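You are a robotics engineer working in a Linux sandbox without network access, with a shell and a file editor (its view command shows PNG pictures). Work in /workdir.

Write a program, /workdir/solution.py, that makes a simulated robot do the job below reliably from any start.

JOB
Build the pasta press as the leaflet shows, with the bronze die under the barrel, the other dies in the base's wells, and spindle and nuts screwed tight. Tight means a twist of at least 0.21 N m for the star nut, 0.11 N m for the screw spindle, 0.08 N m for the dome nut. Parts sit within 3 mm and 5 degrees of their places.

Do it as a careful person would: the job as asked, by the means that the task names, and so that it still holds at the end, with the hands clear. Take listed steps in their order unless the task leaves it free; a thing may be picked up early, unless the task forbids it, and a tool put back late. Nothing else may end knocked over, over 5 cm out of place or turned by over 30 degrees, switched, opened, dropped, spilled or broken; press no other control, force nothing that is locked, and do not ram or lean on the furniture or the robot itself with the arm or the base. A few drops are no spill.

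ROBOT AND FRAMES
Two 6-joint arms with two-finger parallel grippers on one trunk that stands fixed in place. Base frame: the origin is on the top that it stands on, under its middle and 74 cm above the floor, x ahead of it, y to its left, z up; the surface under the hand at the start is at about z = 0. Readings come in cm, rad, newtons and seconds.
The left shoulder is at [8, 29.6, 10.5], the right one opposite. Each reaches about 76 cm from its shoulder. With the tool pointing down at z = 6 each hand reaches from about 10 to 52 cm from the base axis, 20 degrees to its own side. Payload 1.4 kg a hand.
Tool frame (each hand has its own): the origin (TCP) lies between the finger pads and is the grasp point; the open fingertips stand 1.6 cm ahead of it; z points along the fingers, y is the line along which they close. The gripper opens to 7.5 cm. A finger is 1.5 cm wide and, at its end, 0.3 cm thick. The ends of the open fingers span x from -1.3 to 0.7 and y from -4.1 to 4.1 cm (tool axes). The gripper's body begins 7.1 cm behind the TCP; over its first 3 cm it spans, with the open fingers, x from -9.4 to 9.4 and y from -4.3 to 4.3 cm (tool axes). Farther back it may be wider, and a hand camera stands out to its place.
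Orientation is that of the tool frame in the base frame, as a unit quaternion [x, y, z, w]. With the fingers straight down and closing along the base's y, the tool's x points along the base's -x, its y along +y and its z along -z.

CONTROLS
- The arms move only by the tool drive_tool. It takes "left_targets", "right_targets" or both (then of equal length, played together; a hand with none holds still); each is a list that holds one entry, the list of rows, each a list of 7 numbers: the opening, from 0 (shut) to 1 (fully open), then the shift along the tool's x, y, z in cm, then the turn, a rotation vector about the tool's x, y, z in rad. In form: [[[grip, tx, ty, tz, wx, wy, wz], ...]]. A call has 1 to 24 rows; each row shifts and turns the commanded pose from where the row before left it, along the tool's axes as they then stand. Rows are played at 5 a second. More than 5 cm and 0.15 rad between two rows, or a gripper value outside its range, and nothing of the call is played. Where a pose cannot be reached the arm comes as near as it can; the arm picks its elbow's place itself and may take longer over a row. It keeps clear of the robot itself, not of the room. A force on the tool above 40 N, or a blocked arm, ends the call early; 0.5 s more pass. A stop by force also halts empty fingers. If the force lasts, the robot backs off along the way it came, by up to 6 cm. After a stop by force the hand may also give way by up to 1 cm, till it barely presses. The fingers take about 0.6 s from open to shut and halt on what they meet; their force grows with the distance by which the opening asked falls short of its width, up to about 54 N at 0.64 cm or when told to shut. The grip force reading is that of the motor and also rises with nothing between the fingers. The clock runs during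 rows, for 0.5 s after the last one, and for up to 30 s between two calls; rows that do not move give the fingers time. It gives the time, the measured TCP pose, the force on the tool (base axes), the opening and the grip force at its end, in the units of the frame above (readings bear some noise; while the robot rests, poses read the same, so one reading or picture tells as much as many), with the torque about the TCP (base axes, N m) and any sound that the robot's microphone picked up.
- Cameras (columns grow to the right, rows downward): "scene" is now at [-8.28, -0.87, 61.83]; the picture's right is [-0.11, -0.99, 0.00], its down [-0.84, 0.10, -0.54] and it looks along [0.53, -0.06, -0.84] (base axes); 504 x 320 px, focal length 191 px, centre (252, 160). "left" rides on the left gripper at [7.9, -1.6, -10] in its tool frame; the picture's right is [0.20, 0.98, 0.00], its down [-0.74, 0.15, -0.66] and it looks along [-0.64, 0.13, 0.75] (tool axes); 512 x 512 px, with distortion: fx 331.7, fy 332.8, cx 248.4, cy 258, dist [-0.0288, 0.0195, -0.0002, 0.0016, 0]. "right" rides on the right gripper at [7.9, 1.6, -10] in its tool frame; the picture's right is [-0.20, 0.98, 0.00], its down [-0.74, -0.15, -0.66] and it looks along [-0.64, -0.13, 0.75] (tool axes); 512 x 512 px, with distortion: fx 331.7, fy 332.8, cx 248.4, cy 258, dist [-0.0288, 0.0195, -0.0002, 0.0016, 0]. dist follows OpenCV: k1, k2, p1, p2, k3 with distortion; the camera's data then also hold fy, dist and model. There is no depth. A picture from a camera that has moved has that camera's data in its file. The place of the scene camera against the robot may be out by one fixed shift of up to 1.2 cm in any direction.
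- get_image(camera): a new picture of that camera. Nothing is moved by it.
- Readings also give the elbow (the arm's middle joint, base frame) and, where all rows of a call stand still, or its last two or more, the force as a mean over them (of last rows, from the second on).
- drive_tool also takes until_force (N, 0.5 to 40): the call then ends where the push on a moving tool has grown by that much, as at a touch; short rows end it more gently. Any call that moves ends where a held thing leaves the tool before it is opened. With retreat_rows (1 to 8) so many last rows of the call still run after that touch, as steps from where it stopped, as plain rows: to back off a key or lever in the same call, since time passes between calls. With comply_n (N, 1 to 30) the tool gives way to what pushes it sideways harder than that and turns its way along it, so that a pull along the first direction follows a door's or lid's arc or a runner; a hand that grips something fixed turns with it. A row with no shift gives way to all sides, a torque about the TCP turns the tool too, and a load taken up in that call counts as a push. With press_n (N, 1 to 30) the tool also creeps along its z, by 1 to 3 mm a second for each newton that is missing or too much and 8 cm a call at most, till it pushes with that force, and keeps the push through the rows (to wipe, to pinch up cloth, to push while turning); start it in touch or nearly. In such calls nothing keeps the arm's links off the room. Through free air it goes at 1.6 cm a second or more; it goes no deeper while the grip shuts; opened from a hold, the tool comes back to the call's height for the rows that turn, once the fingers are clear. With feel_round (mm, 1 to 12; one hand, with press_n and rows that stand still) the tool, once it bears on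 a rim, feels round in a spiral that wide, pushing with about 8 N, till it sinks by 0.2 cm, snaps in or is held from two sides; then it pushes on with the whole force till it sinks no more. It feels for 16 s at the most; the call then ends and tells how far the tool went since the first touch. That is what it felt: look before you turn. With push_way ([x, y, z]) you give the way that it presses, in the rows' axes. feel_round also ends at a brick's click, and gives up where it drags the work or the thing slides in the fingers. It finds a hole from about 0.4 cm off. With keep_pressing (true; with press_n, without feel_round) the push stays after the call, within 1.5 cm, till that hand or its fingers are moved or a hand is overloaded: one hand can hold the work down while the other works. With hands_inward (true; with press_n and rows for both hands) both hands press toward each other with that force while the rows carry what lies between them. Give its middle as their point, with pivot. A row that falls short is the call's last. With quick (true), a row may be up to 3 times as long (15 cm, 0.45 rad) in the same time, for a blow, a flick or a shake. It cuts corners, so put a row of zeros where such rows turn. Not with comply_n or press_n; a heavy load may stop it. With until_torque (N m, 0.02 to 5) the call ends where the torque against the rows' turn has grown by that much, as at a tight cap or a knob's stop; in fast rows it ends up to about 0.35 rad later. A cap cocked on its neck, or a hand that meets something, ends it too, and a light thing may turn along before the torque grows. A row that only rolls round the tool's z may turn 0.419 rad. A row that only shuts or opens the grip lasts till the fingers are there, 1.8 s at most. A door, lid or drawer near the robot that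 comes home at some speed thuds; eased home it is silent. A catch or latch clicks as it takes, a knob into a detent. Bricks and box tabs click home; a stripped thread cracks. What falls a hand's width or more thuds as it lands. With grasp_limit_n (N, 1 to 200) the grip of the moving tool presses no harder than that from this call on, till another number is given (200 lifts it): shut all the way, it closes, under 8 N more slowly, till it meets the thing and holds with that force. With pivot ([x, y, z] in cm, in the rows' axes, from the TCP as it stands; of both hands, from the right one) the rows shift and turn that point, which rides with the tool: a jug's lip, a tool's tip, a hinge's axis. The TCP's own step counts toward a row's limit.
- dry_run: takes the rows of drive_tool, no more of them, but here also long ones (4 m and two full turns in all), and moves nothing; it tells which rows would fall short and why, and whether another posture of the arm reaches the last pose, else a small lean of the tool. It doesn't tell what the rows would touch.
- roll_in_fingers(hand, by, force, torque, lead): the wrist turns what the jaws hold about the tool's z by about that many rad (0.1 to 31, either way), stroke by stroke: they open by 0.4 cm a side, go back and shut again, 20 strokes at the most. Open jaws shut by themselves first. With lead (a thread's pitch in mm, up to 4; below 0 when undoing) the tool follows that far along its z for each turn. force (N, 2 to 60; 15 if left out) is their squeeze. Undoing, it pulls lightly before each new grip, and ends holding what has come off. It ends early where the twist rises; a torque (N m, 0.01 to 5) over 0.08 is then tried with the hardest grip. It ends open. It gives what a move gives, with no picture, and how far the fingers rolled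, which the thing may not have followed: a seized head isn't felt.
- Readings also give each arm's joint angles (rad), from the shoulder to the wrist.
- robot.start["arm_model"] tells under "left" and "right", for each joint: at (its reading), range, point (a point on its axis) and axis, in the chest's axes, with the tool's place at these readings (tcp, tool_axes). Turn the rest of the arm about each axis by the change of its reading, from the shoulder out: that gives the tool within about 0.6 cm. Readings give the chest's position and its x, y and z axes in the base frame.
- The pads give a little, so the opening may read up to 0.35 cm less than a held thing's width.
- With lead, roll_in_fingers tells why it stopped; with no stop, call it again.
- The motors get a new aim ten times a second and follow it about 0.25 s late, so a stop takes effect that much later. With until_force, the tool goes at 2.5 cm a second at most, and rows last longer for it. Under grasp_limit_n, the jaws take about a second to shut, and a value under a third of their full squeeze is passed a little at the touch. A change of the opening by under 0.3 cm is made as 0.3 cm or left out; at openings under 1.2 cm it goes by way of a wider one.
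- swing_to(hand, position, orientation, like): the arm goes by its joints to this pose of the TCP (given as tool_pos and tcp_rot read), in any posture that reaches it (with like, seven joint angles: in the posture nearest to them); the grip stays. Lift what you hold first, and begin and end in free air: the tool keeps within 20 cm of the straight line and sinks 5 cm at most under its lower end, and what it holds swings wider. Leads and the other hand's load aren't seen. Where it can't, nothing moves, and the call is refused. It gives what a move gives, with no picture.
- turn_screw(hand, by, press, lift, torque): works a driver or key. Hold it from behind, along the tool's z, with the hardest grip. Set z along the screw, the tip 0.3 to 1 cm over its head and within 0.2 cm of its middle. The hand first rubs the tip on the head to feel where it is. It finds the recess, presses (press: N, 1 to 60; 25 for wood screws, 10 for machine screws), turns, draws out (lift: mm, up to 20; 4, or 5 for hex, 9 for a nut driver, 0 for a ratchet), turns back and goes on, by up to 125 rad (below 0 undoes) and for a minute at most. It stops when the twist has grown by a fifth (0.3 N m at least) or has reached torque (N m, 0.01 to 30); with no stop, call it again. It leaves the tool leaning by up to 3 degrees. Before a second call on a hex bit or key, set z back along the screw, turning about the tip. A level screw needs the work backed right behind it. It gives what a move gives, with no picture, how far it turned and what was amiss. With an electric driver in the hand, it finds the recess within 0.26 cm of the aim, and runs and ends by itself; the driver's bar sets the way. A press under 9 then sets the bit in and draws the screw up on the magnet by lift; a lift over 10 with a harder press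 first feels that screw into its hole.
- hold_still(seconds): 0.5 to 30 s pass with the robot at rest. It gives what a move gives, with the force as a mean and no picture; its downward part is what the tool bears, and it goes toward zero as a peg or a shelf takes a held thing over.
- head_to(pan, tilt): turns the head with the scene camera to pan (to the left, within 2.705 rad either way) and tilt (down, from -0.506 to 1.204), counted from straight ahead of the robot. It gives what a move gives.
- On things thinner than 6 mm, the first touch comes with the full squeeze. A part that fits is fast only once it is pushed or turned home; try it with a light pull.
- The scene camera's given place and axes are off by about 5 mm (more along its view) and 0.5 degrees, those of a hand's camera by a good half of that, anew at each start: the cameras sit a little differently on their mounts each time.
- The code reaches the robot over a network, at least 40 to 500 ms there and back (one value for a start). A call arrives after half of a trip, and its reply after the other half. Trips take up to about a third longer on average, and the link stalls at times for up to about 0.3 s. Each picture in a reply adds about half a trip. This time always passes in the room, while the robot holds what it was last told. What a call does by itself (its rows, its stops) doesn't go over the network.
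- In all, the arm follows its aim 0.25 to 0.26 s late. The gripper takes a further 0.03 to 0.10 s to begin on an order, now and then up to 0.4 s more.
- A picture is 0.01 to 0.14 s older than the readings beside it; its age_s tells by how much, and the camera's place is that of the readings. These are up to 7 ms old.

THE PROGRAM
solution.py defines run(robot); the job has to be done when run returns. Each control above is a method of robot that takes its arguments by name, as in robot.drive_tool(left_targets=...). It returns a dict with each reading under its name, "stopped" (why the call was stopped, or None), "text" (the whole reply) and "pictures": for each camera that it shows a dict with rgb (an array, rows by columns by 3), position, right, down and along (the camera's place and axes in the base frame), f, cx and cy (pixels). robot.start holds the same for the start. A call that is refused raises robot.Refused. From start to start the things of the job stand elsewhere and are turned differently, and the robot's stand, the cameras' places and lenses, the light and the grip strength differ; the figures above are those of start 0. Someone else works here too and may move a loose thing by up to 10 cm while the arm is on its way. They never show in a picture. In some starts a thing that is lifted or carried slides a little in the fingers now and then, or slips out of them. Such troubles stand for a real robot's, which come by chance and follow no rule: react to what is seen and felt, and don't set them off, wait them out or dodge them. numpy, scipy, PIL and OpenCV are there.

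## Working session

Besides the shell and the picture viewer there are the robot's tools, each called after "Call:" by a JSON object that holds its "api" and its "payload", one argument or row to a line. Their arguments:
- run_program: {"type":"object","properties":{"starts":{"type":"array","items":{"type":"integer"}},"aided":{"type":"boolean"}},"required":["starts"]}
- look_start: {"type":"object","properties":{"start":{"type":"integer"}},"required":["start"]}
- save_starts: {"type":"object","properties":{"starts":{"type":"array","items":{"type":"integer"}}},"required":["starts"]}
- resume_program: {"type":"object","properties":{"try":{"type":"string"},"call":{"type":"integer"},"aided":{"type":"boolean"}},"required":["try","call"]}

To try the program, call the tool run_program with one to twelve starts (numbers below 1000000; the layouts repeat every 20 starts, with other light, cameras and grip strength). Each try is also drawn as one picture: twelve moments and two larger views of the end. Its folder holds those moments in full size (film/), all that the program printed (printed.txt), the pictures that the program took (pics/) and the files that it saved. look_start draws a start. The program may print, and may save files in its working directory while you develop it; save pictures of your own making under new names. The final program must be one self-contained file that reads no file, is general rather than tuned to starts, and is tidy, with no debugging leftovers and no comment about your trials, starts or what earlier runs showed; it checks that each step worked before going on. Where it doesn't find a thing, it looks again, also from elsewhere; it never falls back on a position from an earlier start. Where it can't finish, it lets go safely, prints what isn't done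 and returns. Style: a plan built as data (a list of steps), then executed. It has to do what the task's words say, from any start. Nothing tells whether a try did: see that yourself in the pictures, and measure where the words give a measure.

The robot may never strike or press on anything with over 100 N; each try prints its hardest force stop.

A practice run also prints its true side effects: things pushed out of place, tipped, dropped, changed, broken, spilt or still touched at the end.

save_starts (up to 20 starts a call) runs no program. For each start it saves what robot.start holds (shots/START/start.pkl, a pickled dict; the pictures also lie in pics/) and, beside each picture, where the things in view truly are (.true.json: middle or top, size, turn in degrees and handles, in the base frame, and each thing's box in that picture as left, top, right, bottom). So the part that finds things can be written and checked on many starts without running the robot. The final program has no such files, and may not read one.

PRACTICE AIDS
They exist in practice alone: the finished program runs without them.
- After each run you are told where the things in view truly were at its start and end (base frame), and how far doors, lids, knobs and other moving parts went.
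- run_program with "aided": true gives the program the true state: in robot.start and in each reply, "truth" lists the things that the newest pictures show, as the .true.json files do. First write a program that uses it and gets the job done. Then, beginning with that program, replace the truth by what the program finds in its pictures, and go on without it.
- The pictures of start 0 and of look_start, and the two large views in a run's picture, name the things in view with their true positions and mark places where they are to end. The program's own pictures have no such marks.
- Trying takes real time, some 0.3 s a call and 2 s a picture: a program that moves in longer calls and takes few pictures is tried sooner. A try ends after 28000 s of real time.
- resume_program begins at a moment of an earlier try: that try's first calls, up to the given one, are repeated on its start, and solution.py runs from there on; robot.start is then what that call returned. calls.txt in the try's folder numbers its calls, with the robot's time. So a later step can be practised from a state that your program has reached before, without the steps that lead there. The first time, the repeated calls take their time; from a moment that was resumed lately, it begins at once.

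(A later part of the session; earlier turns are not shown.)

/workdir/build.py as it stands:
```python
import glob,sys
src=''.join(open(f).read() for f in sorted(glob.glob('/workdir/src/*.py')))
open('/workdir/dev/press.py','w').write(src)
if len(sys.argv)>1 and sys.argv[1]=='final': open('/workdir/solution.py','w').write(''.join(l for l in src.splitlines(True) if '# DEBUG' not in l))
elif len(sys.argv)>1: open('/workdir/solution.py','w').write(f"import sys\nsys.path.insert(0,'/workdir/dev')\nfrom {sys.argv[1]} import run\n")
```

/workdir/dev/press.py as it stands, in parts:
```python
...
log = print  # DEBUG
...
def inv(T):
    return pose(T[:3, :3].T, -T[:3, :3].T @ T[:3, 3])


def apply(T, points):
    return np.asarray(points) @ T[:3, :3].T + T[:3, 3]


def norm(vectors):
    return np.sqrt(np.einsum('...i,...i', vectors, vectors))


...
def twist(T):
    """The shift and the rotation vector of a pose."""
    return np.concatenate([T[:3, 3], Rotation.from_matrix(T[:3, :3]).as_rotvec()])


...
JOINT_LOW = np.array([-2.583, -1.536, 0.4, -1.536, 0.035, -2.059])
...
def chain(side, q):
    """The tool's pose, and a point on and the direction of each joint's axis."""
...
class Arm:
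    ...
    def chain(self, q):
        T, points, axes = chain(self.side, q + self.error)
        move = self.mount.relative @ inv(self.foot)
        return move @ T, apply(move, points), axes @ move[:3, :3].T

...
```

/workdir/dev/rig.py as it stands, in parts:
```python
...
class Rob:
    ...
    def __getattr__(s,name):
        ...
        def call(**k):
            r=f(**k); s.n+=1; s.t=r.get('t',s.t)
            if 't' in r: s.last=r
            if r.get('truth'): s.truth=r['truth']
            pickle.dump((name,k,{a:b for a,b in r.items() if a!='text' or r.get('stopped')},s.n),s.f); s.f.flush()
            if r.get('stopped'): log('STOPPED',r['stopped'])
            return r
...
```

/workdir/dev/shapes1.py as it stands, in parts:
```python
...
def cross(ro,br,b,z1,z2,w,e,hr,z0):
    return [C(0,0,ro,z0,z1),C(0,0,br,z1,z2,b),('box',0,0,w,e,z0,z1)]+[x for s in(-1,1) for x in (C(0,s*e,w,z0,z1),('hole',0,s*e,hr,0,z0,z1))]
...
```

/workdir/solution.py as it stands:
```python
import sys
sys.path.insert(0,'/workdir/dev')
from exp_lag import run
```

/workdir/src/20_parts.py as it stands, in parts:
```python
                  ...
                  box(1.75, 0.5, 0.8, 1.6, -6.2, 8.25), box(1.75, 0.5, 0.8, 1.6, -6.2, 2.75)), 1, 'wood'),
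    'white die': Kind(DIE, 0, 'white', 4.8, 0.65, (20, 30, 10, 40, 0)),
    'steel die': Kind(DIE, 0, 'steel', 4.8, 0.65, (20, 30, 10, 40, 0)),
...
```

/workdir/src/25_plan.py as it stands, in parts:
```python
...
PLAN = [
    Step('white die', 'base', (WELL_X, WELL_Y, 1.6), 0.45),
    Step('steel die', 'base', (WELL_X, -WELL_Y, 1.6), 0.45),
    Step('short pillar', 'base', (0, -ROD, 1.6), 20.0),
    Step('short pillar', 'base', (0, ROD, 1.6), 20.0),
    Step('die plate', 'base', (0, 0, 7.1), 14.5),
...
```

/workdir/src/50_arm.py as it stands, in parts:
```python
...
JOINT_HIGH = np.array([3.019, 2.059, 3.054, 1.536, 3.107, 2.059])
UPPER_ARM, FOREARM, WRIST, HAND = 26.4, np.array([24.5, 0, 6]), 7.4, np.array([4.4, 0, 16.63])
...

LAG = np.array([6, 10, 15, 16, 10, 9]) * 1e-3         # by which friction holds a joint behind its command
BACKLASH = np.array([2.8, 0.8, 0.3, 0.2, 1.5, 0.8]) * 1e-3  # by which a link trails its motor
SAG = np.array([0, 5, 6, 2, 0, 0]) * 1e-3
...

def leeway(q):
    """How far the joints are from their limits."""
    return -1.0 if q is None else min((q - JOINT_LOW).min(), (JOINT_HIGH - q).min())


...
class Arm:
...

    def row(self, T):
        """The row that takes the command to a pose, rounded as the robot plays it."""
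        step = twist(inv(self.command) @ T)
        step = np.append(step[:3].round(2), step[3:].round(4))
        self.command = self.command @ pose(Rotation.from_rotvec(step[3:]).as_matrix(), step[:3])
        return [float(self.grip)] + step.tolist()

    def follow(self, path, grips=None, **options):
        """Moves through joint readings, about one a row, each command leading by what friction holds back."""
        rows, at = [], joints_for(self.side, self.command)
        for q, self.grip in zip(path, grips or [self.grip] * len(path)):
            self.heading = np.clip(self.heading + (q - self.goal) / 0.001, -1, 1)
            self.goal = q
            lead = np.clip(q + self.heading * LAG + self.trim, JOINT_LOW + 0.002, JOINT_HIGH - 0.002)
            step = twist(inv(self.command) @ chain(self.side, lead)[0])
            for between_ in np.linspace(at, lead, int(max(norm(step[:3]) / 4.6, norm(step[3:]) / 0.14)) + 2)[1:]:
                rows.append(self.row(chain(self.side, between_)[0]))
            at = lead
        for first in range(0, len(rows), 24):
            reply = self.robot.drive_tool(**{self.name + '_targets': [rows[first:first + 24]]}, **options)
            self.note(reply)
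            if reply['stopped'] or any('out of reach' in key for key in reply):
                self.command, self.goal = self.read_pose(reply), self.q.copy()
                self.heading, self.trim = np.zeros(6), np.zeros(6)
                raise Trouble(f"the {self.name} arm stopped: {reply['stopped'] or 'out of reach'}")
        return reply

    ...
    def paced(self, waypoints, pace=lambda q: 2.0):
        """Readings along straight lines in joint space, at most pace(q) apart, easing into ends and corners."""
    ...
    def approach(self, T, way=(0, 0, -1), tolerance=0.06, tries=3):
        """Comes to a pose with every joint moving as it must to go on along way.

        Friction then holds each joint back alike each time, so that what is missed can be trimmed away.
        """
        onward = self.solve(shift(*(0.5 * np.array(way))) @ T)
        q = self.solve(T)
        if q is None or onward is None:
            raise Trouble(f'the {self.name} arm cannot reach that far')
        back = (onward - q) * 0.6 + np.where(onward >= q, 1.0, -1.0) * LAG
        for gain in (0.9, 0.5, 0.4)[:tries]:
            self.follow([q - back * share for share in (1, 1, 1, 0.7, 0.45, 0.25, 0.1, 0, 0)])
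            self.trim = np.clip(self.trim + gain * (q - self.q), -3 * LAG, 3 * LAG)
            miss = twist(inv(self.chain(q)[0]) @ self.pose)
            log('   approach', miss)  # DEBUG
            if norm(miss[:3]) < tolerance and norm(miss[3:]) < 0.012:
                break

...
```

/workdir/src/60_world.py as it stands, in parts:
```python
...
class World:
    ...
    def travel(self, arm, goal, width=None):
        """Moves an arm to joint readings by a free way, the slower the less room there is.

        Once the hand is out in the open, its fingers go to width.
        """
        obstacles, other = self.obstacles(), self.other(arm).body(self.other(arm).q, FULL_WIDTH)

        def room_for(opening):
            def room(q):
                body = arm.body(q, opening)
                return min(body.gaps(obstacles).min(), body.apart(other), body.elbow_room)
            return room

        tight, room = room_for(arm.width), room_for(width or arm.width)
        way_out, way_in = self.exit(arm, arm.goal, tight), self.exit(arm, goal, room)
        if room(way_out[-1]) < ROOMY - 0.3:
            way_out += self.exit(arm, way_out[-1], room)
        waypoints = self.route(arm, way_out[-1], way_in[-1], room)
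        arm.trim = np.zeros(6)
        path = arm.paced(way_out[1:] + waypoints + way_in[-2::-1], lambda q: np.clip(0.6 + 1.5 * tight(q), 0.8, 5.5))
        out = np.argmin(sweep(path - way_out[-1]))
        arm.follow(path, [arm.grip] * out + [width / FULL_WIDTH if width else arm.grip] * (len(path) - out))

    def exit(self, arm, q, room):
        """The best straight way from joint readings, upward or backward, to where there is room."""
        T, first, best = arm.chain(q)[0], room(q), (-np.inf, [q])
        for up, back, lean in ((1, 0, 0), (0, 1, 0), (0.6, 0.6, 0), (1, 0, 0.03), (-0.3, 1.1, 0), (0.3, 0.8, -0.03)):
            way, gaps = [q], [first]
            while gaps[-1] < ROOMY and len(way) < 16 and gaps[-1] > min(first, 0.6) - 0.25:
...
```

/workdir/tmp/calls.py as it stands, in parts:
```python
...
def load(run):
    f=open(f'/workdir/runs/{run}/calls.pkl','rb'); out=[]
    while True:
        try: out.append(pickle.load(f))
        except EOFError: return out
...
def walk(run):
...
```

```bash
cd /workdir && cat > tmp/b.py <<'E'
from calls import *
np.set_printoptions(precision=1,suppress=True,linewidth=200)
def feats(q):
    a=q[1]+q[2]+q[3]-np.pi
    T,p,ax=chain(-1,q); hand=apply(T,[-4.4,0,-11])
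    m=lambda x,j: ax[j]@np.cross(x-p[j],[0,0,-1])
    return np.array([0,(m(p[2],1)+m(hand,1))/2,m(hand,2),m(hand,3),m(hand,4),0])
R=[]
for run in ('101','102','104'):
    O=pickle.load(open(f'runs/017_start{run}/lag.pkl','rb'))
    for o in O:
        for i in range(2): R.append((o[0],o[1],-1e3*o[2][i],run))
bad=[r for r in R if np.abs(r[2]).max()>60]
for r in bad: print(r[3],r[0].round(2).tolist(),r[1],r[2])
R=[r for r in R if np.abs(r[2]).max()<=60]
t=np.array([feats(r[0]) for r in R]); s=np.array([r[1] for r in R]); e=np.array([r[2] for r in R]); res=[]
for j in range(6):
    A=np.column_stack([s[:,j],s[:,j]*np.abs(t[:,j]),t[:,j]]); c=np.linalg.lstsq(A,e[:,j],rcond=None)[0]; res.append(e[:,j]-A@c); print(j,c.round(2).tolist(),res[-1].std().round(1),t[:,j].min().round(),t[:,j].max().round())
res=np.array(res).T
d=np.array([chain(-1,r[0]+x*1e-3)[0][:3,3]-chain(-1,r[0])[0][:3,3] for r,x in zip(R,res)])*10
print('cart sd',d.std(0), 'corr',np.corrcoef(res.T))
q3=np.array([r[0][2] for r in R])
for lo,hi in((0,.8),(.8,1.2),(1.2,1.8),(1.8,3.2)):
    k=(q3>lo)&(q3<hi); print(lo,k.sum(),res[k].mean(0),res[k].std(0),d[k].std(0))
E
python tmp/b.py
```

```text
101 [-0.97, 0.48, 1.29, 0.31, 1.15, -0.22] [-1  1 -1 -1 -1  1] [  16.6   25.2 -101.3   36.3    4.7   -7.7]
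101 [-0.97, 0.48, 1.29, 0.31, 1.15, -0.22] [-1  1 -1 -1 -1  1] [  23.3   23.2 -102.2   35.3    5.7   -7.8]
101 [-0.97, 0.48, 1.29, 0.31, 1.15, -0.22] [ 1 -1  1  1  1 -1] [ 31.5 -28.8 -58.8  69.1  30.2 -27.7]
101 [-0.97, 0.48, 1.29, 0.31, 1.15, -0.22] [ 1 -1  1  1  1 -1] [ 32.2 -23.8 -65.1  73.   32.6 -27.6]
101 [-1.01, 0.3, 1.11, 0.88, 1.07, -0.4] [ 1  1 -1  1 -1 -1] [  41.    39.7 -121.6   74.5    8.9  -21.9]
101 [-1.01, 0.3, 1.11, 0.88, 1.07, -0.4] [ 1  1 -1  1 -1 -1] [  38.6   37.4 -120.6   76.5    8.   -21.9]
101 [-1.01, 0.3, 1.11, 0.88, 1.07, -0.4] [-1 -1  1 -1  1  1] [ 25.1  -1.2 -85.7  35.5  38.1   4.2]
101 [-1.01, 0.3, 1.11, 0.88, 1.07, -0.4] [-1 -1  1 -1  1  1] [ 26.4  -7.3 -80.1  33.4  36.9   0.3]
101 [-1.17, -0.02, 1.9, 0.77, 0.69, -0.96] [-1 -1 -1  1  1 -1] [ 19.5 -19.2 -78.7  46.3  34.  -12.4]
101 [-1.17, -0.02, 1.9, 0.77, 0.69, -0.96] [-1 -1 -1  1  1 -1] [ 25.5 -25.  -76.5  43.   39.9  -4.4]
101 [-0.97, 0.07, 1.79, 0.18, 1.23, -0.17] [ 1  1 -1  1  1 -1] [ 32.4  17.3 -84.2  57.8  22.1 -27.1]
101 [-0.97, 0.07, 1.79, 0.18, 1.23, -0.17] [ 1  1 -1  1  1 -1] [ 35.5  15.1 -83.2  56.8  27.9 -27. ]
101 [-0.98, -0.12, 1.8, 0.47, 1.26, -0.2] [ 1  1 -1  1  1  1] [ 42.   22.5 -86.3  55.8  33.6  -6.2]
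101 [-0.98, -0.12, 1.8, 0.47, 1.26, -0.2] [ 1  1 -1  1  1  1] [ 41.6  17.2 -85.6  53.7  36.2  -5.8]
101 [-0.74, -0.22, 1.83, 0.93, 1.96, 0.51] [ 1  1 -1  1 -1  1] [ 39.6  22.  -74.2  36.7  21.2   5.5]
101 [-0.74, -0.22, 1.83, 0.93, 1.96, 0.51] [ 1  1 -1  1 -1  1] [ 39.7  19.9 -76.   36.6  17.8   2.9]
101 [-0.91, -0.06, 1.87, 0.46, 1.45, -0.1] [-1  1 -1  1  1  1] [ 22.1  17.5 -80.   49.7  34.3   1.3]
101 [-0.91, -0.06, 1.87, 0.46, 1.45, -0.1] [-1  1 -1  1  1  1] [ 23.2  14.4 -75.5  44.2  32.4  -3.3]
101 [-0.89, 0.52, 0.93, 0.91, 1.49, -0.08] [-1  1  1 -1 -1 -1] [ 21.3  50.  -97.5  41.1  16.5 -22.1]
101 [-0.89, 0.52, 0.93, 0.91, 1.49, -0.08] [-1  1  1 -1 -1 -1] [  24.3   48.7 -112.3   49.6    8.9  -21.5]
101 [-0.89, 0.52, 0.93, 0.91, 1.49, -0.08] [ 1 -1 -1  1  1  1] [  35.4   -4.1 -129.2   75.1   35.2   -3.7]
101 [-0.89, 0.52, 0.93, 0.91, 1.49, -0.08] [ 1 -1 -1  1  1  1] [  37.3    1.4 -131.8   77.5   41.1    1.6]
101 [-0.58, -0.41, 1.77, 1.18, 2.18, 0.69] [ 1 -1 -1 -1  1  1] [ 53.2  -2.5 -60.3  -3.5  55.3  12.2]
101 [-0.58, -0.41, 1.77, 1.18, 2.18, 0.69] [ 1 -1 -1 -1  1  1] [ 53.9   6.2 -68.3  -1.3  61.1  16.6]
101 [-1.03, 0.45, 1.2, 0.55, 0.92, -0.42] [ 1  1  1  1 -1 -1] [ 34.4  27.8 -72.7  67.8   3.2 -27.5]
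101 [-1.03, 0.45, 1.2, 0.55, 0.92, -0.42] [ 1  1  1  1 -1 -1] [ 36.2  33.6 -84.   81.7   3.6 -27.9]
101 [-1.03, 0.45, 1.2, 0.55, 0.92, -0.42] [-1 -1 -1 -1  1  1] [  17.2  -23.3 -100.2   39.3   29.5   -7.8]
101 [-1.03, 0.45, 1.2, 0.55, 0.92, -0.42] [-1 -1 -1 -1  1  1] [  23.8  -12.1 -115.4   52.7   35.   -10.9]
101 [-1.09, -0.29, 1.87, 1.29, 1.04, -1.07] [-1 -1 -1  1 -1  1] [ 28.9 -10.6 -68.2  19.4   9.2  23.9]
101 [-1.09, -0.29, 1.87, 1.29, 1.04, -1.07] [-1 -1 -1  1 -1  1] [ 27.8  -9.5 -71.9  27.    2.6  20.1]
101 [-1.01, 0.72, 0.82, 0.83, 0.95, -0.54] [ 1  1 -1 -1  1 -1] [  32.4   48.6 -143.4   57.3   30.4  -23.6]
101 [-1.01, 0.72, 0.82, 0.83, 0.95, -0.54] [ 1  1 -1 -1  1 -1] [  32.8   47.7 -147.7   55.8   36.   -22.6]
101 [-1.01, 0.72, 0.82, 0.83, 0.95, -0.54] [-1 -1  1  1 -1  1] [  15.    -1.4 -122.1   91.5    1.5   -2.6]
101 [-1.01, 0.72, 0.82, 0.83, 0.95, -0.54] [-1 -1  1  1 -1  1] [  22.6    4.7 -125.2  102.6    6.    -7.4]
101 [-0.89, -0.82, 2.18, 0.75, 1.54, -0.02] [ 1  1 -1 -1  1 -1] [ 68.2  14.3 -55.1 -20.9  61.8  -9.5]
101 [-1.0, 0.02, 1.32, 1.33, 1.15, -0.68] [ 1  1 -1 -1  1  1] [ 49.3  25.  -89.   10.6  43.6  20.1]
101 [-1.0, 0.02, 1.32, 1.33, 1.15, -0.68] [ 1  1 -1 -1  1  1] [ 50.3  22.7 -90.8   9.5  47.9  21.5]
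101 [-1.0, 0.02, 1.32, 1.33, 1.15, -0.68] [-1 -1  1  1 -1 -1] [ 27.2  -5.1 -61.7  47.1  13.9  -7.5]
101 [-1.0, 0.02, 1.32, 1.33, 1.15, -0.68] [-1 -1  1  1 -1 -1] [ 36.9  -0.8 -66.7  48.   14.8  -2.4]
101 [-0.87, -0.35, 1.83, 1.24, 1.57, -0.01] [-1  1 -1 -1 -1 -1] [ 24.7  20.7 -71.1   2.5  17.2  -9.6]
101 [-0.87, -0.35, 1.83, 1.24, 1.57, -0.01] [-1  1 -1 -1 -1 -1] [ 38.4  13.  -69.7  -0.7  21.5  -0.2]
101 [-0.92, 0.65, 0.87, 1.19, 1.28, -0.55] [ 1  1 -1 -1 -1 -1] [  34.3   49.6 -139.5   51.7   15.8  -17.1]
101 [-0.92, 0.65, 0.87, 1.19, 1.28, -0.55] [ 1  1 -1 -1 -1 -1] [  31.4   55.  -151.4   60.5    6.9  -14.2]
101 [-0.92, 0.65, 0.87, 1.19, 1.28, -0.55] [-1 -1  1  1  1  1] [  18.8    9.5 -125.4   89.7   34.5    4.7]
101 [-0.92, 0.65, 0.87, 1.19, 1.28, -0.55] [-1 -1  1  1  1  1] [  23.8    9.6 -126.4   90.2   37.4    0.9]
101 [-0.62, -0.62, 2.06, 0.71, 2.08, 0.31] [-1 -1 -1 -1 -1 -1] [ 41.9   5.9 -66.8 -10.8  25.5 -19.5]
101 [-0.62, -0.62, 2.06, 0.71, 2.08, 0.31] [1 1 1 1 1 1] [ 59.4  17.6 -16.9  14.1  60.3  -0.7]
0 [6.64, 0.0, 0.0] 12.5 0.0 0.0
1 [6.83, 0.61, -0.14] 6.0 -7.0 33.0
2 [29.63, -0.56, -0.31] 15.1 26.0 37.0
3 [13.34, 0.24, 0.28] 8.5 1.0 11.0
4 [10.16, 1.8, -1.16] 10.6 -5.0 4.0
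5 [10.59, 0.0, 0.0] 6.2 0.0 0.0
cart sd [2.5 1.2 4.5] corr [[ 1.   0.4 -0.8  0.3  0.9 -0.3]
 [ 0.4  1.  -0.5  0.   0.5 -0.4]
 [-0.8 -0.5  1.  -0.6 -0.8  0.3]
 [ 0.3  0.  -0.6  1.   0.3 -0. ]
 [ 0.9  0.5 -0.8  0.3  1.  -0.3]
 [-0.3 -0.4  0.3 -0.  -0.3  1. ]]
0 8 [ 0.9 -0.2  9.3 -3.8  0.1  0.1] [2.4 3.9 7.6 4.7 3.  3.5] [1.4 1.  1.9]
0.8 40 [-0.1  0.6  3.6  0.2  1.3  0.3] [1.5 5.2 9.  7.2 3.2 3.1] [0.6 0.8 1.7]
1.2 96 [2.  0.3 3.5 0.1 2.2 0.2] [ 8.2  4.6 11.7  7.6  7.8  4.9] [1.9 1.2 3.4]
1.8 73 [11.6  2.6 -7.   0.4  9.2 -2.9] [17.4  7.8 19.3 10.3 14.4  8.4] [3.3 1.4 6. ]
```

```bash
cd /workdir && cat > tmp/c.py <<'E'
from calls import *
np.set_printoptions(precision=2,suppress=True,linewidth=200)
for name,h,k,r,n,qs,q in walk('017_start101'):
    if h=='left' and n<26: print(n,len(qs),qs[-1],qs.min(0)-JOINT_LOW,(chain(-1,qs[-1])[0][:3,3]-chain(-1,q)[0][:3,3]),[x for x in r if 'left' not in x and 'right' not in x and x not in ('t','stopped','pictures','truth','chest position','chest axes','head pan, tilt')],r['stopped'])
E
python tmp/c.py
```

```text
1 18 [ 0.01 -0.09  1.54  1.06  1.56  0.02] [2.59 1.44 0.9  2.6  1.53 2.07] [-0.04  0.03  0.29] [] None
3 15 [-0.72 -0.59  1.78  1.28  1.44 -0.15] [1.86 0.95 1.15 2.63 1.4  1.9 ] [-0.44 -0.28 -0.43] [] None
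5 8 [-0.77 -0.34  1.65  1.27  1.82  0.37] [1.81 0.99 1.25 2.8  1.46 1.98] [-0.18  0.43  0.32] [] None
6 12 [-0.77 -0.34  1.65  1.27  1.82  0.37] [1.74 1.2  1.25 2.8  1.71 2.36] [0.37 0.17 1.04] [] None
7 12 [-0.77 -0.34  1.65  1.27  1.82  0.37] [1.81 1.13 1.18 2.73 1.78 2.43] [-0.36 -0.15 -0.84] [] None
8 11 [-0.91  0.04  1.51  1.12  1.4  -0.33] [1.67 1.23 1.11 2.66 1.36 1.73] [0.6  0.73 0.3 ] [] None
9 12 [-0.91  0.04  1.51  1.12  1.4  -0.33] [1.67 1.51 1.04 2.66 1.36 1.73] [ 0.16  0.36 -0.78] [] None
10 12 [-0.91  0.04  1.51  1.12  1.4  -0.33] [1.6  1.58 1.11 2.59 1.29 1.66] [ 0.06 -0.36  1.12] [] None
11 10 [-0.7  -0.06  1.54  1.    2.09  0.57] [1.69 1.48 1.11 2.53 1.43 1.82] [0.02 0.1  0.57] [] None
12 12 [-0.7  -0.06  1.54  1.    2.09  0.57] [1.81 1.48 1.14 2.46 1.98 2.62] [-0.28 -0.33  1.18] [] None
13 12 [-0.7  -0.06  1.54  1.    2.09  0.57] [1.88 1.41 1.07 2.53 2.05 2.55] [ 0.25  0.3  -0.79] [] None
14 24 [-0.49 -0.98  2.45  0.75  2.15  0.39] [1.89 0.55 1.18 2.29 2.06 2.45] [ 0.1   0.28 -0.08] [] None
15 3 [-0.46 -1.1   2.57  0.72  2.15  0.37] [2.1  0.44 2.09 2.26 2.11 2.43] [ 0.03  0.22 -0.07] [] None
16 12 [-0.46 -1.1   2.57  0.72  2.15  0.37] [2.05 0.37 2.17 2.26 2.05 2.43] [0.53 0.2  0.74] [] None
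17 12 [-0.46 -1.1   2.57  0.72  2.15  0.37] [2.12 0.44 2.1  2.19 2.12 2.36] [0.25 0.08 0.35] [] None
18 7 [-0.45 -0.86  2.37  0.9   2.23  0.59] [2.12 0.47 1.97 2.28 2.13 2.46] [0.39 0.42 1.71] [] None
19 12 [-0.45 -0.86  2.37  0.9   2.23  0.59] [2.07 0.61 1.9  2.43 2.13 2.65] [0.57 0.41 0.86] [] None
20 12 [-0.45 -0.86  2.37  0.9   2.23  0.59] [2.14 0.68 1.97 2.36 2.2  2.58] [0.52 0.21 1.79] [] None
21 24 [-0.81  0.06  1.63  0.5   1.49  0.03] [1.77 0.72 1.23 2.03 1.46 2.09] [1.44 0.52 2.41] [] None
22 11 [-0.97  0.48  1.29  0.31  1.15 -0.22] [1.61 1.63 0.89 1.85 1.12 1.83] [1.58 0.58 2.43] [] None
23 12 [-0.97  0.48  1.29  0.31  1.15 -0.22] [1.61 1.94 0.89 1.85 1.12 1.76] [1.33 0.49 2.3 ] [] None
24 12 [-0.97  0.48  1.29  0.31  1.15 -0.22] [1.54 2.01 0.82 1.78 1.05 1.83] [ 0.83 -0.97  2.8 ] [] None
25 9 [-1.01  0.3   1.11  0.88  1.07 -0.4 ] [1.57 1.84 0.71 1.91 1.03 1.66] [ 0.37 -0.93  3.23] [] None
```

```bash
cd /workdir && sed -i "s/for run in ('101','102','104')/for run in ('102','104')/" tmp/b.py && python tmp/b.py; sed -i "s/{a:b for a,b in r.items() if a!='text' or r.get('stopped')}/r/" dev/rig.py; grep -n "" runs/017_start101/calls.txt | sed -n 16,19p
```

```text
0 [6.82, 0.0, 0.0] 3.1 0.0 0.0
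1 [7.69, 0.57, -0.12] 4.2 -4.0 33.0
2 [5.0, 0.36, -0.15] 6.8 26.0 36.0
3 [10.24, 0.87, 0.15] 5.5 1.0 11.0
4 [11.01, 1.79, -0.71] 3.5 -5.0 4.0
5 [10.86, 0.0, 0.0] 3.9 0.0 0.0
cart sd [0.8 0.8 1.2] corr [[ 1.  -0.  -0.   0.   0.7  0.6]
 [-0.   1.  -0.7  0.6 -0.  -0.1]
 [-0.  -0.7  1.  -0.8 -0.1  0. ]
 [ 0.   0.6 -0.8  1.   0.1 -0.1]
 [ 0.7 -0.  -0.1  0.1  1.   0.4]
 [ 0.6 -0.1  0.  -0.1  0.4  1. ]]
0 8 [ 0.9 -0.6  4.7 -3.   0.5  0.1] [2.5 3.8 8.9 4.2 2.7 3.6] [1.3 1.2 2.9]
0.8 40 [-0.1  0.2 -1.1  1.1  1.1  0.3] [1.5 5.1 9.  7.2 3.  3.1] [0.6 0.8 1.3]
1.2 80 [ 0.5 -0.1  0.1  0.1  1.1  0.4] [3.  4.1 6.3 5.6 3.5 4.2] [0.9 0.8 1. ]
1.8 48 [-0.2 -0.3 -0.  -0.4  0.   0.1] [4.1 3.7 3.9 3.4 3.9 4.1] [0.6 0.7 0.9]
16:16 50.5 s drive_tool
17:17 53.6 s drive_tool
18:18 55.7 s drive_tool
19:19 58.8 s drive_tool
```

```bash
cd /workdir && python - <<'E'
s=open('src/50_arm.py').read()
a=s.index("LAG = np.array"); b=s.index("BACKLASH =")
s=s[:a]+"""LAG = np.array([6.8, 7.7, 5.0, 10.2, 11.0, 10.9]) * 1e-3    # by which friction holds a joint behind its command
LOAD_LAG = np.array([0, 0.57, 0.36, 0.87, 1.8, 0]) * 1e-3   # the same, for each cm of the hand's lever on the joint
DROOP = np.array([0, 0.12, 0.15, -0.15, 0.7, 0]) * 1e-3     # by which a joint yields, for each cm of that lever
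"""+s[b:]
s=s.replace('''def leeway(q):''','''def friction(side, q):
    """How far each joint stays behind a moving command, and how far weight pulls it off."""
    T, points, axes = chain(side, q)
    levers = (np.cross(apply(T, [-4.4, 0, -11]) - points, [0, 0, -1]) * axes).sum(1)
    levers[1] = (levers[1] + UPPER_ARM * np.sin(q[1])) / 2
    return LAG + LOAD_LAG * np.abs(levers), DROOP * levers


def leeway(q):''')
s=s.replace("""            lead = np.clip(q + self.heading * LAG + self.trim, JOINT_LOW + 0.002, JOINT_HIGH - 0.002)
""","""            lead = np.clip(self.lead(q), JOINT_LOW + 0.002, JOINT_HIGH - 0.002)
""")
s=s.replace("""    def row(self, T):""","""    def lead(self, q):
        \"\"\"The command that brings the joints to these readings.\"\"\"
        lag, droop = friction(self.side, q)
        return q + self.heading * lag - droop + self.trim

    def row(self, T):""")
s=s.replace("np.where(onward >= q, 1.0, -1.0) * LAG","np.where(onward >= q, 0.9, -0.9) * friction(self.side, q)[0]")
s=s.replace("self.trim = np.clip(self.trim + gain * (q - self.q), -3 * LAG, 3 * LAG)","self.trim = self.trim + gain * (q - self.q)")
open('src/50_arm.py','w').write(s)
s=open('src/60_world.py').read()
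s=s.replace("""(len(path) - out))
""","""(len(path) - out))
        miss = twist(inv(arm.chain(goal)[0]) @ arm.pose)
        if norm(miss[:3]) > 0.6:  # the robot has shifted its command to keep clear of itself
            log('   resync', miss)  # DEBUG
            arm.command, arm.goal = chain(arm.side, arm.lead(arm.q))[0], arm.q.copy()
            arm.follow(arm.paced([goal]))
""")
open('src/60_world.py','w').write(s)
s=open('src/20_parts.py').read()
s=s.replace("4.8, 0.65, (20","4.8, 0.5, (20")
open('src/20_parts.py','w').write(s)
E
python build.py steps; echo '{"until":4,"resume":["013_start101",16]}' > dev/cfg.json
```

```text
(no output)
```

Call:
{"api": "resume_program", "payload": {
  "try": "013_start101",
  "call": 16,
  "aided": true
}}

```text
start 101: the program ran to its end; ended at 52 s after 0 calls; force stops 0; side effects: none; picture: runs/018_start101/film.png
truly, at the start (base frame, cm): press base middle [31.0, 10.1, 10.8], turned -87.0 degrees; short pillar middle [42.7, 36.8, 3.6], turned -77.0 degrees; long pillar middle [41.5, 42.2, 5.6], turned -77.0 degrees; brass washer middle [35.5, 40.8, 1.8], turned -77.0 degrees; short pillar middle [45.2, 26.1, 3.6], turned -77.0 degrees; long pillar middle [43.9, 31.4, 5.6], turned -77.0 degrees; brass washer middle [36.7, 35.4, 1.8], turned -77.0 degrees; die plate middle [17.4, -11.3, 0.7], turned -121.0 degrees; crosshead bar middle [13.4, 16.6, 1.1], turned -91.0 degrees; bronze die middle [34.0, -4.5, 0.7], turned -110.0 degrees; white die middle [34.0, -12.7, 0.7], turned -85.0 degrees; brass barrel middle [36.3, -20.2, 3.1], turned -91.0 degrees; nylon piston middle [27.4, -25.3, 2.5], turned -108.0 degrees; hand wheel middle [33.0, -35.9, 1.2], turned -86.0 degrees; star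 nut middle [18.8, 32.4, 1.0], turned -78.0 degrees; screw spindle middle [38.2, 27.4, 6.8], turned -77.0 degrees
truly, at the end (base frame, cm): press base middle [31.0, 10.1, 10.8], turned -87.0 degrees; short pillar middle [42.7, 36.8, 3.6], turned -77.0 degrees; long pillar middle [41.5, 42.2, 5.6], turned -77.0 degrees; brass washer middle [35.5, 40.8, 1.8], turned -77.0 degrees; short pillar middle [45.2, 26.1, 3.6], turned -77.0 degrees; long pillar middle [43.9, 31.4, 5.6], turned -77.0 degrees; brass washer middle [36.7, 35.4, 1.8], turned -77.0 degrees; die plate middle [17.4, -11.3, 0.7], turned -121.0 degrees; crosshead bar middle [13.4, 16.6, 1.1], turned -91.0 degrees; bronze die middle [34.0, -4.5, 0.7], turned -110.0 degrees; white die middle [34.0, -12.7, 0.7], turned -85.0 degrees; steel die middle [31.0, 51.2, 0.7], turned -66.0 degrees; brass barrel middle [36.3, -20.2, 3.1], turned -91.0 degrees; nylon piston middle [27.4, -25.3, 2.5], turned -108.0 degrees; hand wheel middle [33.0, -35.9, 1.2], turned -86.0 degrees; star nut middle [18.8, 32.4, 1.0], turned -78.0 degrees
real 19 cpu 19
```

```bash
cd /workdir && cat runs/018_start101/log.txt | cut -c1-900
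```

```text
  16   51.8 STEP 0 white die
  16   51.8 Traceback (most recent call last):
  File "/workdir/dev/steps.py", line 23, in run
    log('STEP',k,PLAN[k].part); job.do(PLAN[k]); save(job,k+1)
                                ~~~~~~^^^^^^^^^
  File "/workdir/dev/press.py", line 1533, in do
    self.insert(step, *self.fetch(step))
                       ~~~~~~~~~~^^^^^^
  File "/workdir/dev/press.py", line 1464, in fetch
    raise Trouble(f'no hand can bring the {step.part} to its place')
press.Trouble: no hand can bring the white die to its place
```

```bash
cd /workdir && sed -i "s/4.8, 0.5, (20/4.8, 0.4, (20/" src/20_parts.py && sed -i "s/1.6), 0.45)/1.6), 0.45, short=0.2)/" src/25_plan.py && python - <<'E'
import pickle
f='dev/layouts/1.pkl'; L=pickle.load(open(f,'rb')); s=[t for t in L if t['name']=='star nut']; print(len(L),[t['centre'] for t in s])
if len(s)==1:
    t=dict(s[0]); t['centre']=[17.8,42.8,1.0]; t['yaw']=-114; L.append(t); pickle.dump(L,open(f,'wb'))
E
python build.py steps; cat tmp/plan.py; timeout 300 python tmp/plan.py "[1]"
```

```text
19 [[18.8, 32.4, 1.0]]
import sys,pickle,time; sys.path.insert(0,'dev')
from fake import *
from truth import *
np.set_printoptions(precision=2,suppress=True,linewidth=150)
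for s in eval(sys.argv[1]):
    r=Fake(s); w=World(r); furnish(w,s); P=Planner(w); out=[]; t0=time.time()
    for st in PLAN:
        c=[t for t in w.all(st.part) if not t.mounted]
        if not c: out.append(st.part+':?'); continue
        onto=w.the(st.onto); place=onto.pose@shift(*st.seat)
        gs=[(P.direct(t,t.pose,place,st.heights,st.pitch>0),t) for t in c]; g,t=min(gs,key=lambda x:x[0].cost if x[0] else 99)
        def d(g): return f"{g.arm.name[0]}{np.degrees(np.arccos(-g.hold[2,2])):.0f}/{g.cost:.1f}"
        txt=d(g) if g else 'NONE'
        if not g or g.cost>3:
            f,stage,cost=P.staged(t,place,st.heights,st.pitch>0)
            txt+=f"({d(f)}>{d(P.direct(t,stage,place,st.heights,st.pitch>0))})" if f else '(NONE)'
        out.append(st.part.split()[0][:6]+':'+txt); t.put(onto,shift(*st.seat),np.zeros(6)); t.mounted=True
    print(s,f'{time.time()-t0:.0f}s',' '.join(out),flush=True)
1 31s white:NONE(NONE) steel:NONE(NONE) short:l62/0.4 short:NONE(l35/0.7>l62/0.4) die:l45/0.1 bronze:l20/5.1(r30/0.0>l20/5.1) barrel:l55/1.1 piston:r35/1.3 long:l55/0.4 long:l55/0.4 crossh:r42/0.2 washer:l35/2.5 washer:l35/2.5 star:l35/1.1 star:l30/1.6 spindl:l45/1.2 wheel:r47/0.7 dome:NONE(r45/0.3>l45/1.1)
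```

```bash
cd /workdir && sed -i "s/0.45, short=0.2)/0.45, short=0.35)/" src/25_plan.py && python build.py steps; cat > tmp/p1.py <<'E'
import sys,re
s=open('/workdir/tmp/plan.py').read().replace("for st in PLAN:","for st in [PLAN[i] for i in eval(sys.argv[2])]:"); exec(s)
E
timeout 300 python tmp/p1.py "[1]" "[0,1]"
```

```text
1 1s white:l20/1.2 steel:l30/1.3
```

Call:
{"api": "resume_program", "payload": {
  "try": "013_start101",
  "call": 16,
  "aided": true
}}

```text
start 101: the program ran to its end; ended at 388 s after 144 calls; force stops 0; side effects: none; picture: runs/019_start101/film.png
truly, at the start (base frame, cm): press base middle [31.0, 10.1, 10.8], turned -87.0 degrees; short pillar middle [42.7, 36.8, 3.6], turned -77.0 degrees; long pillar middle [41.5, 42.2, 5.6], turned -77.0 degrees; brass washer middle [35.5, 40.8, 1.8], turned -77.0 degrees; short pillar middle [45.2, 26.1, 3.6], turned -77.0 degrees; long pillar middle [43.9, 31.4, 5.6], turned -77.0 degrees; brass washer middle [36.7, 35.4, 1.8], turned -77.0 degrees; die plate middle [17.4, -11.3, 0.7], turned -121.0 degrees; crosshead bar middle [13.4, 16.6, 1.1], turned -91.0 degrees; bronze die middle [34.0, -4.5, 0.7], turned -110.0 degrees; white die middle [34.0, -12.7, 0.7], turned -85.0 degrees; brass barrel middle [36.3, -20.2, 3.1], turned -91.0 degrees; nylon piston middle [27.4, -25.3, 2.5], turned -108.0 degrees; hand wheel middle [33.0, -35.9, 1.2], turned -86.0 degrees; star nut middle [18.8, 32.4, 1.0], turned -78.0 degrees; screw spindle middle [38.2, 27.4, 6.8], turned -77.0 degrees
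truly, at the end (base frame, cm): press base middle [31.0, 10.1, 10.8], turned -87.0 degrees; short pillar middle [34.2, 3.9, 4.6], turned -115.0 degrees; long pillar middle [41.5, 42.2, 5.6], turned -77.0 degrees; short pillar middle [33.8, 16.3, 4.6], turned 176.0 degrees; long pillar middle [43.9, 31.4, 5.6], turned -77.0 degrees; die plate middle [17.4, -11.3, 0.7], turned -121.0 degrees; crosshead bar middle [13.4, 16.6, 1.1], turned -91.0 degrees; bronze die middle [34.0, -4.5, 0.7], turned -110.0 degrees; white die middle [26.5, 13.4, 2.5], turned -76.0 degrees; steel die middle [26.8, 6.2, 2.5], turned -148.0 degrees; brass barrel middle [36.3, -20.2, 3.1], turned -91.0 degrees; nylon piston middle [27.4, -25.3, 2.5], turned -108.0 degrees; hand wheel middle [33.0, -35.9, 1.2], turned -86.0 degrees; star nut middle [18.8, 32.4, 1.0], turned -78.0 degrees; star nut middle [17.8, 42.8, 1.0], turned -114.0 degrees; screw spindle middle [38.2, 27.3, 6.8], turned -77.0 degrees
real 586 cpu 30
```

```bash
cd /workdir && cat runs/019_start101/log.txt | cut -c1-1100
```

```text
  16   51.8 STEP 0 white die
  16   51.8 direct left 1.21 20.00
  19   61.2    look left barrel 0.91 d1.9; bronze die 0.95 d2.9; white die 0.84 d2.0
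  22   64.8    look left barrel 0.96 d0.2; bronze die 0.89 d0.3; white die 0.86 d0.2
  23   67.9    approach [2.6 -0.3 1.2 mm -0.2 0.4 -0.0 deg]
  24   70.6    approach [-3.0 -0.9 -2.2 mm 0.1 -0.6 0.1 deg]
  25   72.2 gripped 4.62 off [-2.3 -1.5 -1.6 mm 0.2 -0.7 0.1 deg]
  31   92.3    look left base 0.71 d3.0; white die 0.88 d0.9
  32   92.3    look right base 0.78 d1.5; crosshead 0.86 d1.3; white die 0.77 d1.7
  33   96.2    approach [1.1 -0.9 0.8 mm -0.0 0.2 0.2 deg]
  34   98.7    approach [-0.5 0.2 -0.8 mm -0.1 -0.0 -0.3 deg]
  35  101.2    approach [0.4 0.4 0.5 mm -0.0 -0.3 0.1 deg]
  36  101.2    look left base 0.68 d0.8; white die 0.86 d0.3
  37  101.2    look right base 0.77 d0.3; crosshead 0.85 d0.2; white die 0.67 d0.4
  37  101.2 miss [2.6 -0.0 -0.7 mm -0.3 -0.1 0.3 deg] sd [0.4 0.4 0.2 mm 0.3 0.3 0.9 deg]
  38  105.0    approach [-0.8 1.2 -0.1 mm 0.2 -0.2 -0.2 deg]
  39  107.5    approach [-0.2 0.4 -0.6 mm -0.3 0.2 -0.1 deg]
  40  107.5    look left base 0.70 d0.4; white die 0.85 d0.3
  41  107.5    look right base 0.77 d0.1; crosshead 0.86 d0.1; white die 0.72 d0.2
  41  107.5 miss [1.4 -0.8 0.5 mm 0.2 0.1 0.3 deg] sd [0.4 0.3 0.2 mm 0.2 0.2 0.9 deg]
  42  126.7    feel t: 126.7
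left_tool_pos: [26.24, 13.06, 4.52]
left_tcp_rot: [0.458, 0.856, -0.103, 0.215]
left_force: [0.6, -1.9, 7.2]
left_mean force: [0.16, 0.77, 8.02]
left_wrist_torque: [-0.07, 0.11, 0.14]
left_grip_width: 4.62
left_grip_force: 59.7
left_joint angles: [0.665, -0.25, 0.0, 2.391, 0.534, 1.445, -0.288]
left_elbow: [2.4, 32.81, 36.1]
right_tool_pos: [18.17, 3.8, 7.6]
right_tcp_rot: [-0.307, 0.803, 0.298, 0.415]
right_force: [0.5, 0.0, 1.4]
right_mean force: [0.7, -0.44, 2.15]
right_wrist_torque: [-0.09, 0.01, 0.08]
right_grip_width: 7.5
right_grip_force: 0.0
right_joint angles: [1.304, -0.246, 0.0, 2.604, -0.265, 1.847, 0.414]
right_elbow: [4.79, -34.31, 36.09]
left joints allow a turn about the tool's z of: [1.745, -2.618]
the left tool went since the first touch: [-0.01, -0.02, -0.04]
chest position: [-0.0, -0.0, 10.5]
chest axes: [[1.0, 0.0, 0.0001], [0.0, 1.0, 0.0], [-0.0001, 0.0, 1.0]]
head pan, tilt: [-0.024, 1.005]
  42  126.7 bite [0.6 1.1 -0.8 mm -3.0 -1.6 1.1 deg]
  43  126.7    look left base 0.67 d0.5; white die 0.93 d0.9
  44  126.7    look right base 0.76 d0.2; crosshead 0.85 d0.2; white die 0.80 d0.4
  44  126.7 seen [0.8 -0.4 -1.4 mm -1.3 -1.2 0.9 deg]
  46  129.0    look left base 0.68 d0.5; white die 0.94 d1.2
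  47  129.0    look right base 0.75 d0.1; crosshead 0.86 d0.1; white die 0.85 d0.3
  47  129.0 check 0.94 [0.5 -0.3 0.9 mm -0.9 -0.7 0.0 deg]
  47  129.0 SAVED 1
  47  129.0 STEP 1 steel die
  47  129.0 direct left 1.34 30.00
  49  140.2    resync [-6.0 16.2 -5.9 mm -3.7 -0.6 2.1 deg]
  51  141.5    look left rack 0.95 d1.8; steel die 0.84 d1.7
  54  145.0    look left steel die 0.87 d0.6
  55  148.0    approach [-1.0 2.1 0.4 mm 0.0 -0.3 -0.4 deg]
  56  150.5    approach [1.5 -0.2 0.1 mm -0.0 0.2 0.2 deg]
  57  152.1 gripped 4.69 off [1.2 -1.2 0.3 mm -0.0 0.0 0.5 deg]
  62  172.1    resync [7.1 1.6 1.5 mm -0.3 1.5 0.3 deg]
  66  180.1    look left base 0.72 d1.6; white die 0.93 d1.7; steel die 0.85 d1.6
  67  180.1    look right base 0.83 d1.2; white die 0.76 d1.4; steel die 0.81 d0.9
  68  183.9    approach [0.1 -0.0 0.5 mm -0.0 -0.5 0.0 deg]
  69  183.9    look left base 0.76 d0.1; white die 0.88 d0.3; steel die 0.77 d0.3
  70  183.9    look right base 0.83 d0.3; white die 0.75 d0.3; steel die 0.79 d0.7
  70  183.9 miss [1.6 0.9 0.1 mm 0.2 -0.7 0.0 deg] sd [0.4 0.3 0.2 mm 0.3 0.2 0.9 deg]
  71  187.5    approach [-0.7 -0.7 -0.5 mm 0.1 0.1 -0.1 deg]
  72  190.0    approach [0.2 0.3 0.3 mm -0.2 -0.0 -0.0 deg]
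  73  190.0    look left base 0.75 d0.3; white die 0.91 d0.4; steel die 0.80 d0.3
  74  190.0    look right base 0.82 d0.2; white die 0.73 d0.2; steel die 0.79 d0.4
  74  190.0 miss [1.0 1.0 -0.0 mm -0.1 -0.0 0.1 deg] sd [0.3 0.3 0.2 mm 0.2 0.2 0.9 deg]
  75  209.1    feel t: 209.1
left_tool_pos: [26.17, 5.88, 4.39]
left_tcp_rot: [0.306, 0.909, -0.096, 0.265]
left_force: [-4.4, 1.1, 8.6]
left_mean force: [-3.12, 3.99, 7.27]
left_wrist_torque: [0.23, 0.09, 0.2]
left_grip_width: 4.69
left_grip_force: 60.3
left_joint angles: [0.911, -0.113, 0.0, 2.32, 0.375, 1.7, 0.225]
left_elbow: [5.41, 30.81, 36.72]
right_tool_pos: [21.61, -3.29, 7.99]
right_tcp_rot: [-0.379, 0.789, 0.323, 0.359]
right_force: [0.6, -0.2, 2.6]
right_mean force: [0.11, -0.68, 2.2]
right_wrist_torque: [-0.12, -0.03, -0.01]
right_grip_width: 7.5
right_grip_force: 0.0
right_joint angles: [0.895, -0.468, 0.0, 2.667, -0.047, 1.328, 0.129]
right_elbow: [-0.19, -37.7, 34.12]
left joints allow a turn about the tool's z of: [2.443, -1.92]
the left tool went since the first touch: [0.01, -0.01, -0.02]
chest position: [-0.0, -0.0, 10.5]
chest axes: [[1.0, 0.0, 0.0001], [0.0, 1.0, 0.0], [-0.0001, 0.0, 1.0]]
head pan, tilt: [-0.024, 1.005]
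  75  209.1 bite [0.0 1.6 0.1 mm -0.4 -0.1 0.0 deg]
  76  209.1    look left base 0.76 d1.0; white die 0.89 d0.9; steel die 0.79 d0.6
  77  209.1    look right base 0.82 d0.1; white die 0.81 d0.1; steel die 0.76 d0.3
  77  209.1 seen [1.6 1.4 0.2 mm -0.7 0.1 -0.3 deg]
  79  211.4    look left base 0.74 d0.4; white die 0.90 d0.5; steel die 0.92 d1.0
  80  211.4    look right base 0.83 d0.2; white die 0.79 d0.1; steel die 0.70 d1.5
  80  211.4 check 0.92 [0.9 0.5 0.1 mm 0.6 -0.9 -0.0 deg]
  80  211.4 SAVED 2
  80  211.4 STEP 2 short pillar
  80  211.4 direct left 0.40 62.00
  83  224.0    look left long pillar 1.00 d1.6; long pillar 0.96 d1.7; short pillar 0.94 d1.9
  86  227.4    look left rack 0.77 d0.3; washer 0.70 d0.3; long pillar 0.95 d0.4; long pillar 0.96 d0.4; short pillar 0.92 d0.5
  87  230.7    approach [-0.0 -0.5 6.2 mm 0.1 -1.4 -0.6 deg]
  88  233.2    approach [1.3 0.6 0.4 mm -0.2 0.0 -0.1 deg]
  89  234.3 gripped 1.89 off [1.1 0.5 0.4 mm 0.1 0.0 -0.2 deg]
  92  243.7    resync [6.2 3.6 5.1 mm -0.8 -0.4 0.3 deg]
  95  249.5    look left short pillar 0.96 d0.3
  96  249.5    look right base 0.88 d1.6; short pillar 0.97 d3.2
  97  253.2    approach [-1.7 -0.1 -1.0 mm 0.2 -0.3 -0.2 deg]
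  98  255.7    approach [0.0 -0.5 0.8 mm -0.1 -0.0 -0.0 deg]
  99  258.1    approach [0.3 -0.4 0.4 mm 0.1 -0.1 0.0 deg]
 100  258.1    look left base 0.84 d0.5; short pillar 0.93 d0.2
 101  258.1    look right base 0.88 d0.8; short pillar 0.85 d1.0
 101  258.1 miss [1.3 -0.8 -0.1 mm -0.1 0.2 -0.2 deg] sd [0.4 0.5 0.4 mm 0.4 0.4 0.9 deg]
 102  261.6    approach [0.6 0.3 -0.4 mm -0.2 -0.1 0.0 deg]
 103  261.6    look left base 0.91 d0.6; short pillar 0.95 d0.2
 104  261.6    look right base 0.90 d0.5; short pillar 0.88 d0.6
 104  261.6 miss [0.4 0.6 0.7 mm -0.1 -0.2 0.1 deg] sd [0.4 0.4 0.4 mm 0.3 0.3 0.9 deg]
 105  275.1    feel t: 275.1
left_tool_pos: [33.23, 3.57, 20.01]
left_tcp_rot: [0.117, 0.842, -0.09, 0.518]
left_force: [2.0, -2.7, 2.6]
left_mean force: [2.32, -3.0, 2.83]
left_wrist_torque: [0.1, 0.11, -0.05]
left_grip_width: 1.89
left_grip_force: 60.1
left_joint angles: [0.981, -0.251, 0.0, 2.091, 0.3, 2.161, 0.375]
left_elbow: [3.49, 33.8, 36.11]
right_tool_pos: [30.79, -6.0, 26.62]
right_tcp_rot: [0.711, -0.383, 0.001, -0.589]
right_force: [0.3, 1.3, -1.5]
right_mean force: [0.01, 1.43, -1.68]
right_wrist_torque: [0.06, -0.03, -0.08]
right_grip_width: 7.5
right_grip_force: 0.1
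right_joint angles: [0.723, -0.607, 0.0, 2.262, 0.244, 1.236, -1.189]
right_elbow: [-3.79, -38.62, 32.2]
left joints allow a turn about the tool's z of: [2.443, -1.571]
chest position: [-0.0, -0.0, 10.5]
chest axes: [[1.0, 0.0, 0.0], [0.0, 1.0, 0.0], [0.0, 0.0, 1.0]]
head pan, tilt: [-0.024, 1.005]
 105  275.1 bite [-0.3 -1.1 -65.8 mm 0.1 -0.2 0.1 deg]
 106  275.1    look left base 0.98 d1.0; short pillar 0.93 d0.5
 107  275.1    look right base 0.90 d0.5; short pillar 0.79 d2.5
 107  275.1 seen [0.2 -0.0 -66.4 mm 0.2 -0.7 0.1 deg]
 109  281.6 down [-0.3 0.1 1.7 mm 0.1 -0.2 0.5 deg]
 111  282.9    look left base 0.94 d2.0; steel die 0.75 d2.4; bronze die 0.82 d1.9; short pillar 0.97 d1.7
 112  282.9    look right base 0.85 d0.2
 112  282.9 check 0.97 [-0.9 -1.1 0.4 mm 0.0 -0.3 -0.0 deg]
 112  282.9 SAVED 3
 112  282.9 STEP 3 short pillar
 112  282.9 staged left 0.67 [14.36 -0.74]
 114  295.9    resync [3.5 -3.5 -4.6 mm 1.6 1.2 -1.2 deg]
 116  297.0    look left rack 0.71 d2.1; spindle 0.83 d2.1; long pillar 0.93 d2.2; short pillar 0.82 d1.9
 119  300.7    look left rack 0.72 d1.0; spindle 0.80 d0.8; long pillar 0.95 d0.9; short pillar 0.88 d0.7
 120  303.9    approach [-2.0 0.2 0.6 mm -0.0 -0.1 -0.4 deg]
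 121  306.3    approach [-1.3 -0.8 -0.1 mm -0.0 -0.3 0.0 deg]
 122  307.4 gripped 1.87 off [-1.1 -0.8 0.1 mm 0.0 -0.4 0.1 deg]
 126  319.5    look left base 0.84 d0.7; die plate 0.85 d1.0; short pillar 0.94 d0.3
 130  324.4    look left base 0.90 d0.3; die plate 0.82 d0.3; short pillar 0.81 d1.4
 130  324.4 direct left 0.39 62.00
 132  329.9    look left base 0.92 d1.1; die plate 0.84 d0.9; short pillar 0.91 d0.8
 135  333.2    look left base 0.89 d0.2; die plate 0.75 d0.2; short pillar 0.96 d0.3
 136  336.2    approach [-0.3 1.8 0.8 mm -0.3 -0.1 -0.2 deg]
 137  338.6    approach [0.3 0.5 0.5 mm -0.1 0.1 -0.2 deg]
 138  339.7 gripped 1.76 off [-0.2 -0.6 0.8 mm -0.1 -0.3 -0.3 deg]
 142  351.5    look left base 0.91 d0.7; short pillar 0.97 d1.9
 143  351.5    look right base 0.89 d0.7; short pillar 0.99 d2.2
 144  354.8    approach [2.1 1.5 0.5 mm -0.5 1.1 -0.1 deg]
 145  357.3    approach [0.7 -0.4 0.2 mm 0.1 -0.1 -0.0 deg]
 146  357.3    look left base 0.90 d0.4; short pillar 0.97 d0.2
 147  357.3    look right base 0.87 d0.2; short pillar 0.97 d0.5
 147  357.3 miss [-0.2 1.4 -0.3 mm -0.0 -0.2 0.1 deg] sd [0.4 0.4 0.4 mm 0.3 0.5 0.9 deg]
 148  360.6    approach [-0.6 0.9 0.0 mm -0.2 -0.2 0.1 deg]
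 149  363.1    approach [1.1 -0.1 -0.2 mm 0.2 -0.0 -0.3 deg]
 150  365.6    approach [-0.3 -0.2 -0.1 mm 0.0 0.0 0.1 deg]
 151  365.6    look left base 0.93 d0.3; short pillar 0.98 d0.2
 152  365.6    look right base 0.84 d0.1; short pillar 0.96 d0.5
 152  365.6 miss [0.8 1.0 0.9 mm 0.0 -0.0 -0.1 deg] sd [0.4 0.4 0.4 mm 0.3 0.4 0.9 deg]
 153  379.1    feel t: 379.1
left_tool_pos: [33.19, 16.13, 19.79]
left_tcp_rot: [0.192, 0.831, -0.126, 0.506]
left_force: [1.4, 0.5, 2.4]
left_mean force: [2.4, 0.82, 3.33]
left_wrist_torque: [0.08, 0.1, -0.06]
left_grip_width: 1.76
left_grip_force: 60.3
left_joint angles: [0.468, -0.646, 0.0, 2.335, 0.356, 1.567, 0.016]
left_elbow: [-6.39, 36.32, 31.61]
right_tool_pos: [29.89, 5.95, 26.23]
right_tcp_rot: [-0.486, 0.682, 0.325, 0.439]
right_force: [-2.9, -2.1, -2.3]
right_mean force: [-2.01, -2.81, -3.09]
right_wrist_torque: [0.0, -0.09, -0.03]
right_grip_width: 7.5
right_grip_force: 0.1
right_joint angles: [0.864, -0.122, 0.0, 1.796, 0.342, 1.213, -0.147]
right_elbow: [5.18, -30.9, 36.7]
left joints allow a turn about the tool's z of: [2.094, -2.094]
chest position: [-0.0, -0.0, 10.5]
chest axes: [[1.0, 0.0, 0.0], [0.0, 1.0, 0.0], [0.0, 0.0, 1.0]]
head pan, tilt: [-0.024, 1.005]
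 153  379.1 bite [0.6 -1.2 -69.0 mm -0.6 0.4 0.2 deg]
 154  379.1    look left base 0.95 d0.5; short pillar 0.98 d0.6
 155  379.1    look right base 0.91 d0.6; short pillar 0.88 d0.9
 155  379.1 seen [0.4 -0.1 -68.4 mm -0.8 0.3 0.4 deg]
 157  385.4 down [0.2 -0.3 -0.6 mm 0.1 -0.0 0.3 deg]
 159  386.7    look left rack 0.96 d1.4; base 0.81 d1.5; white die 0.78 d1.5; short pillar 0.98 d2.4
 160  386.7    look right base 0.77 d0.4
 160  386.7 check 0.98 [0.4 0.1 0.8 mm -0.2 0.3 0.0 deg]
 160  386.7 SAVED 4
```

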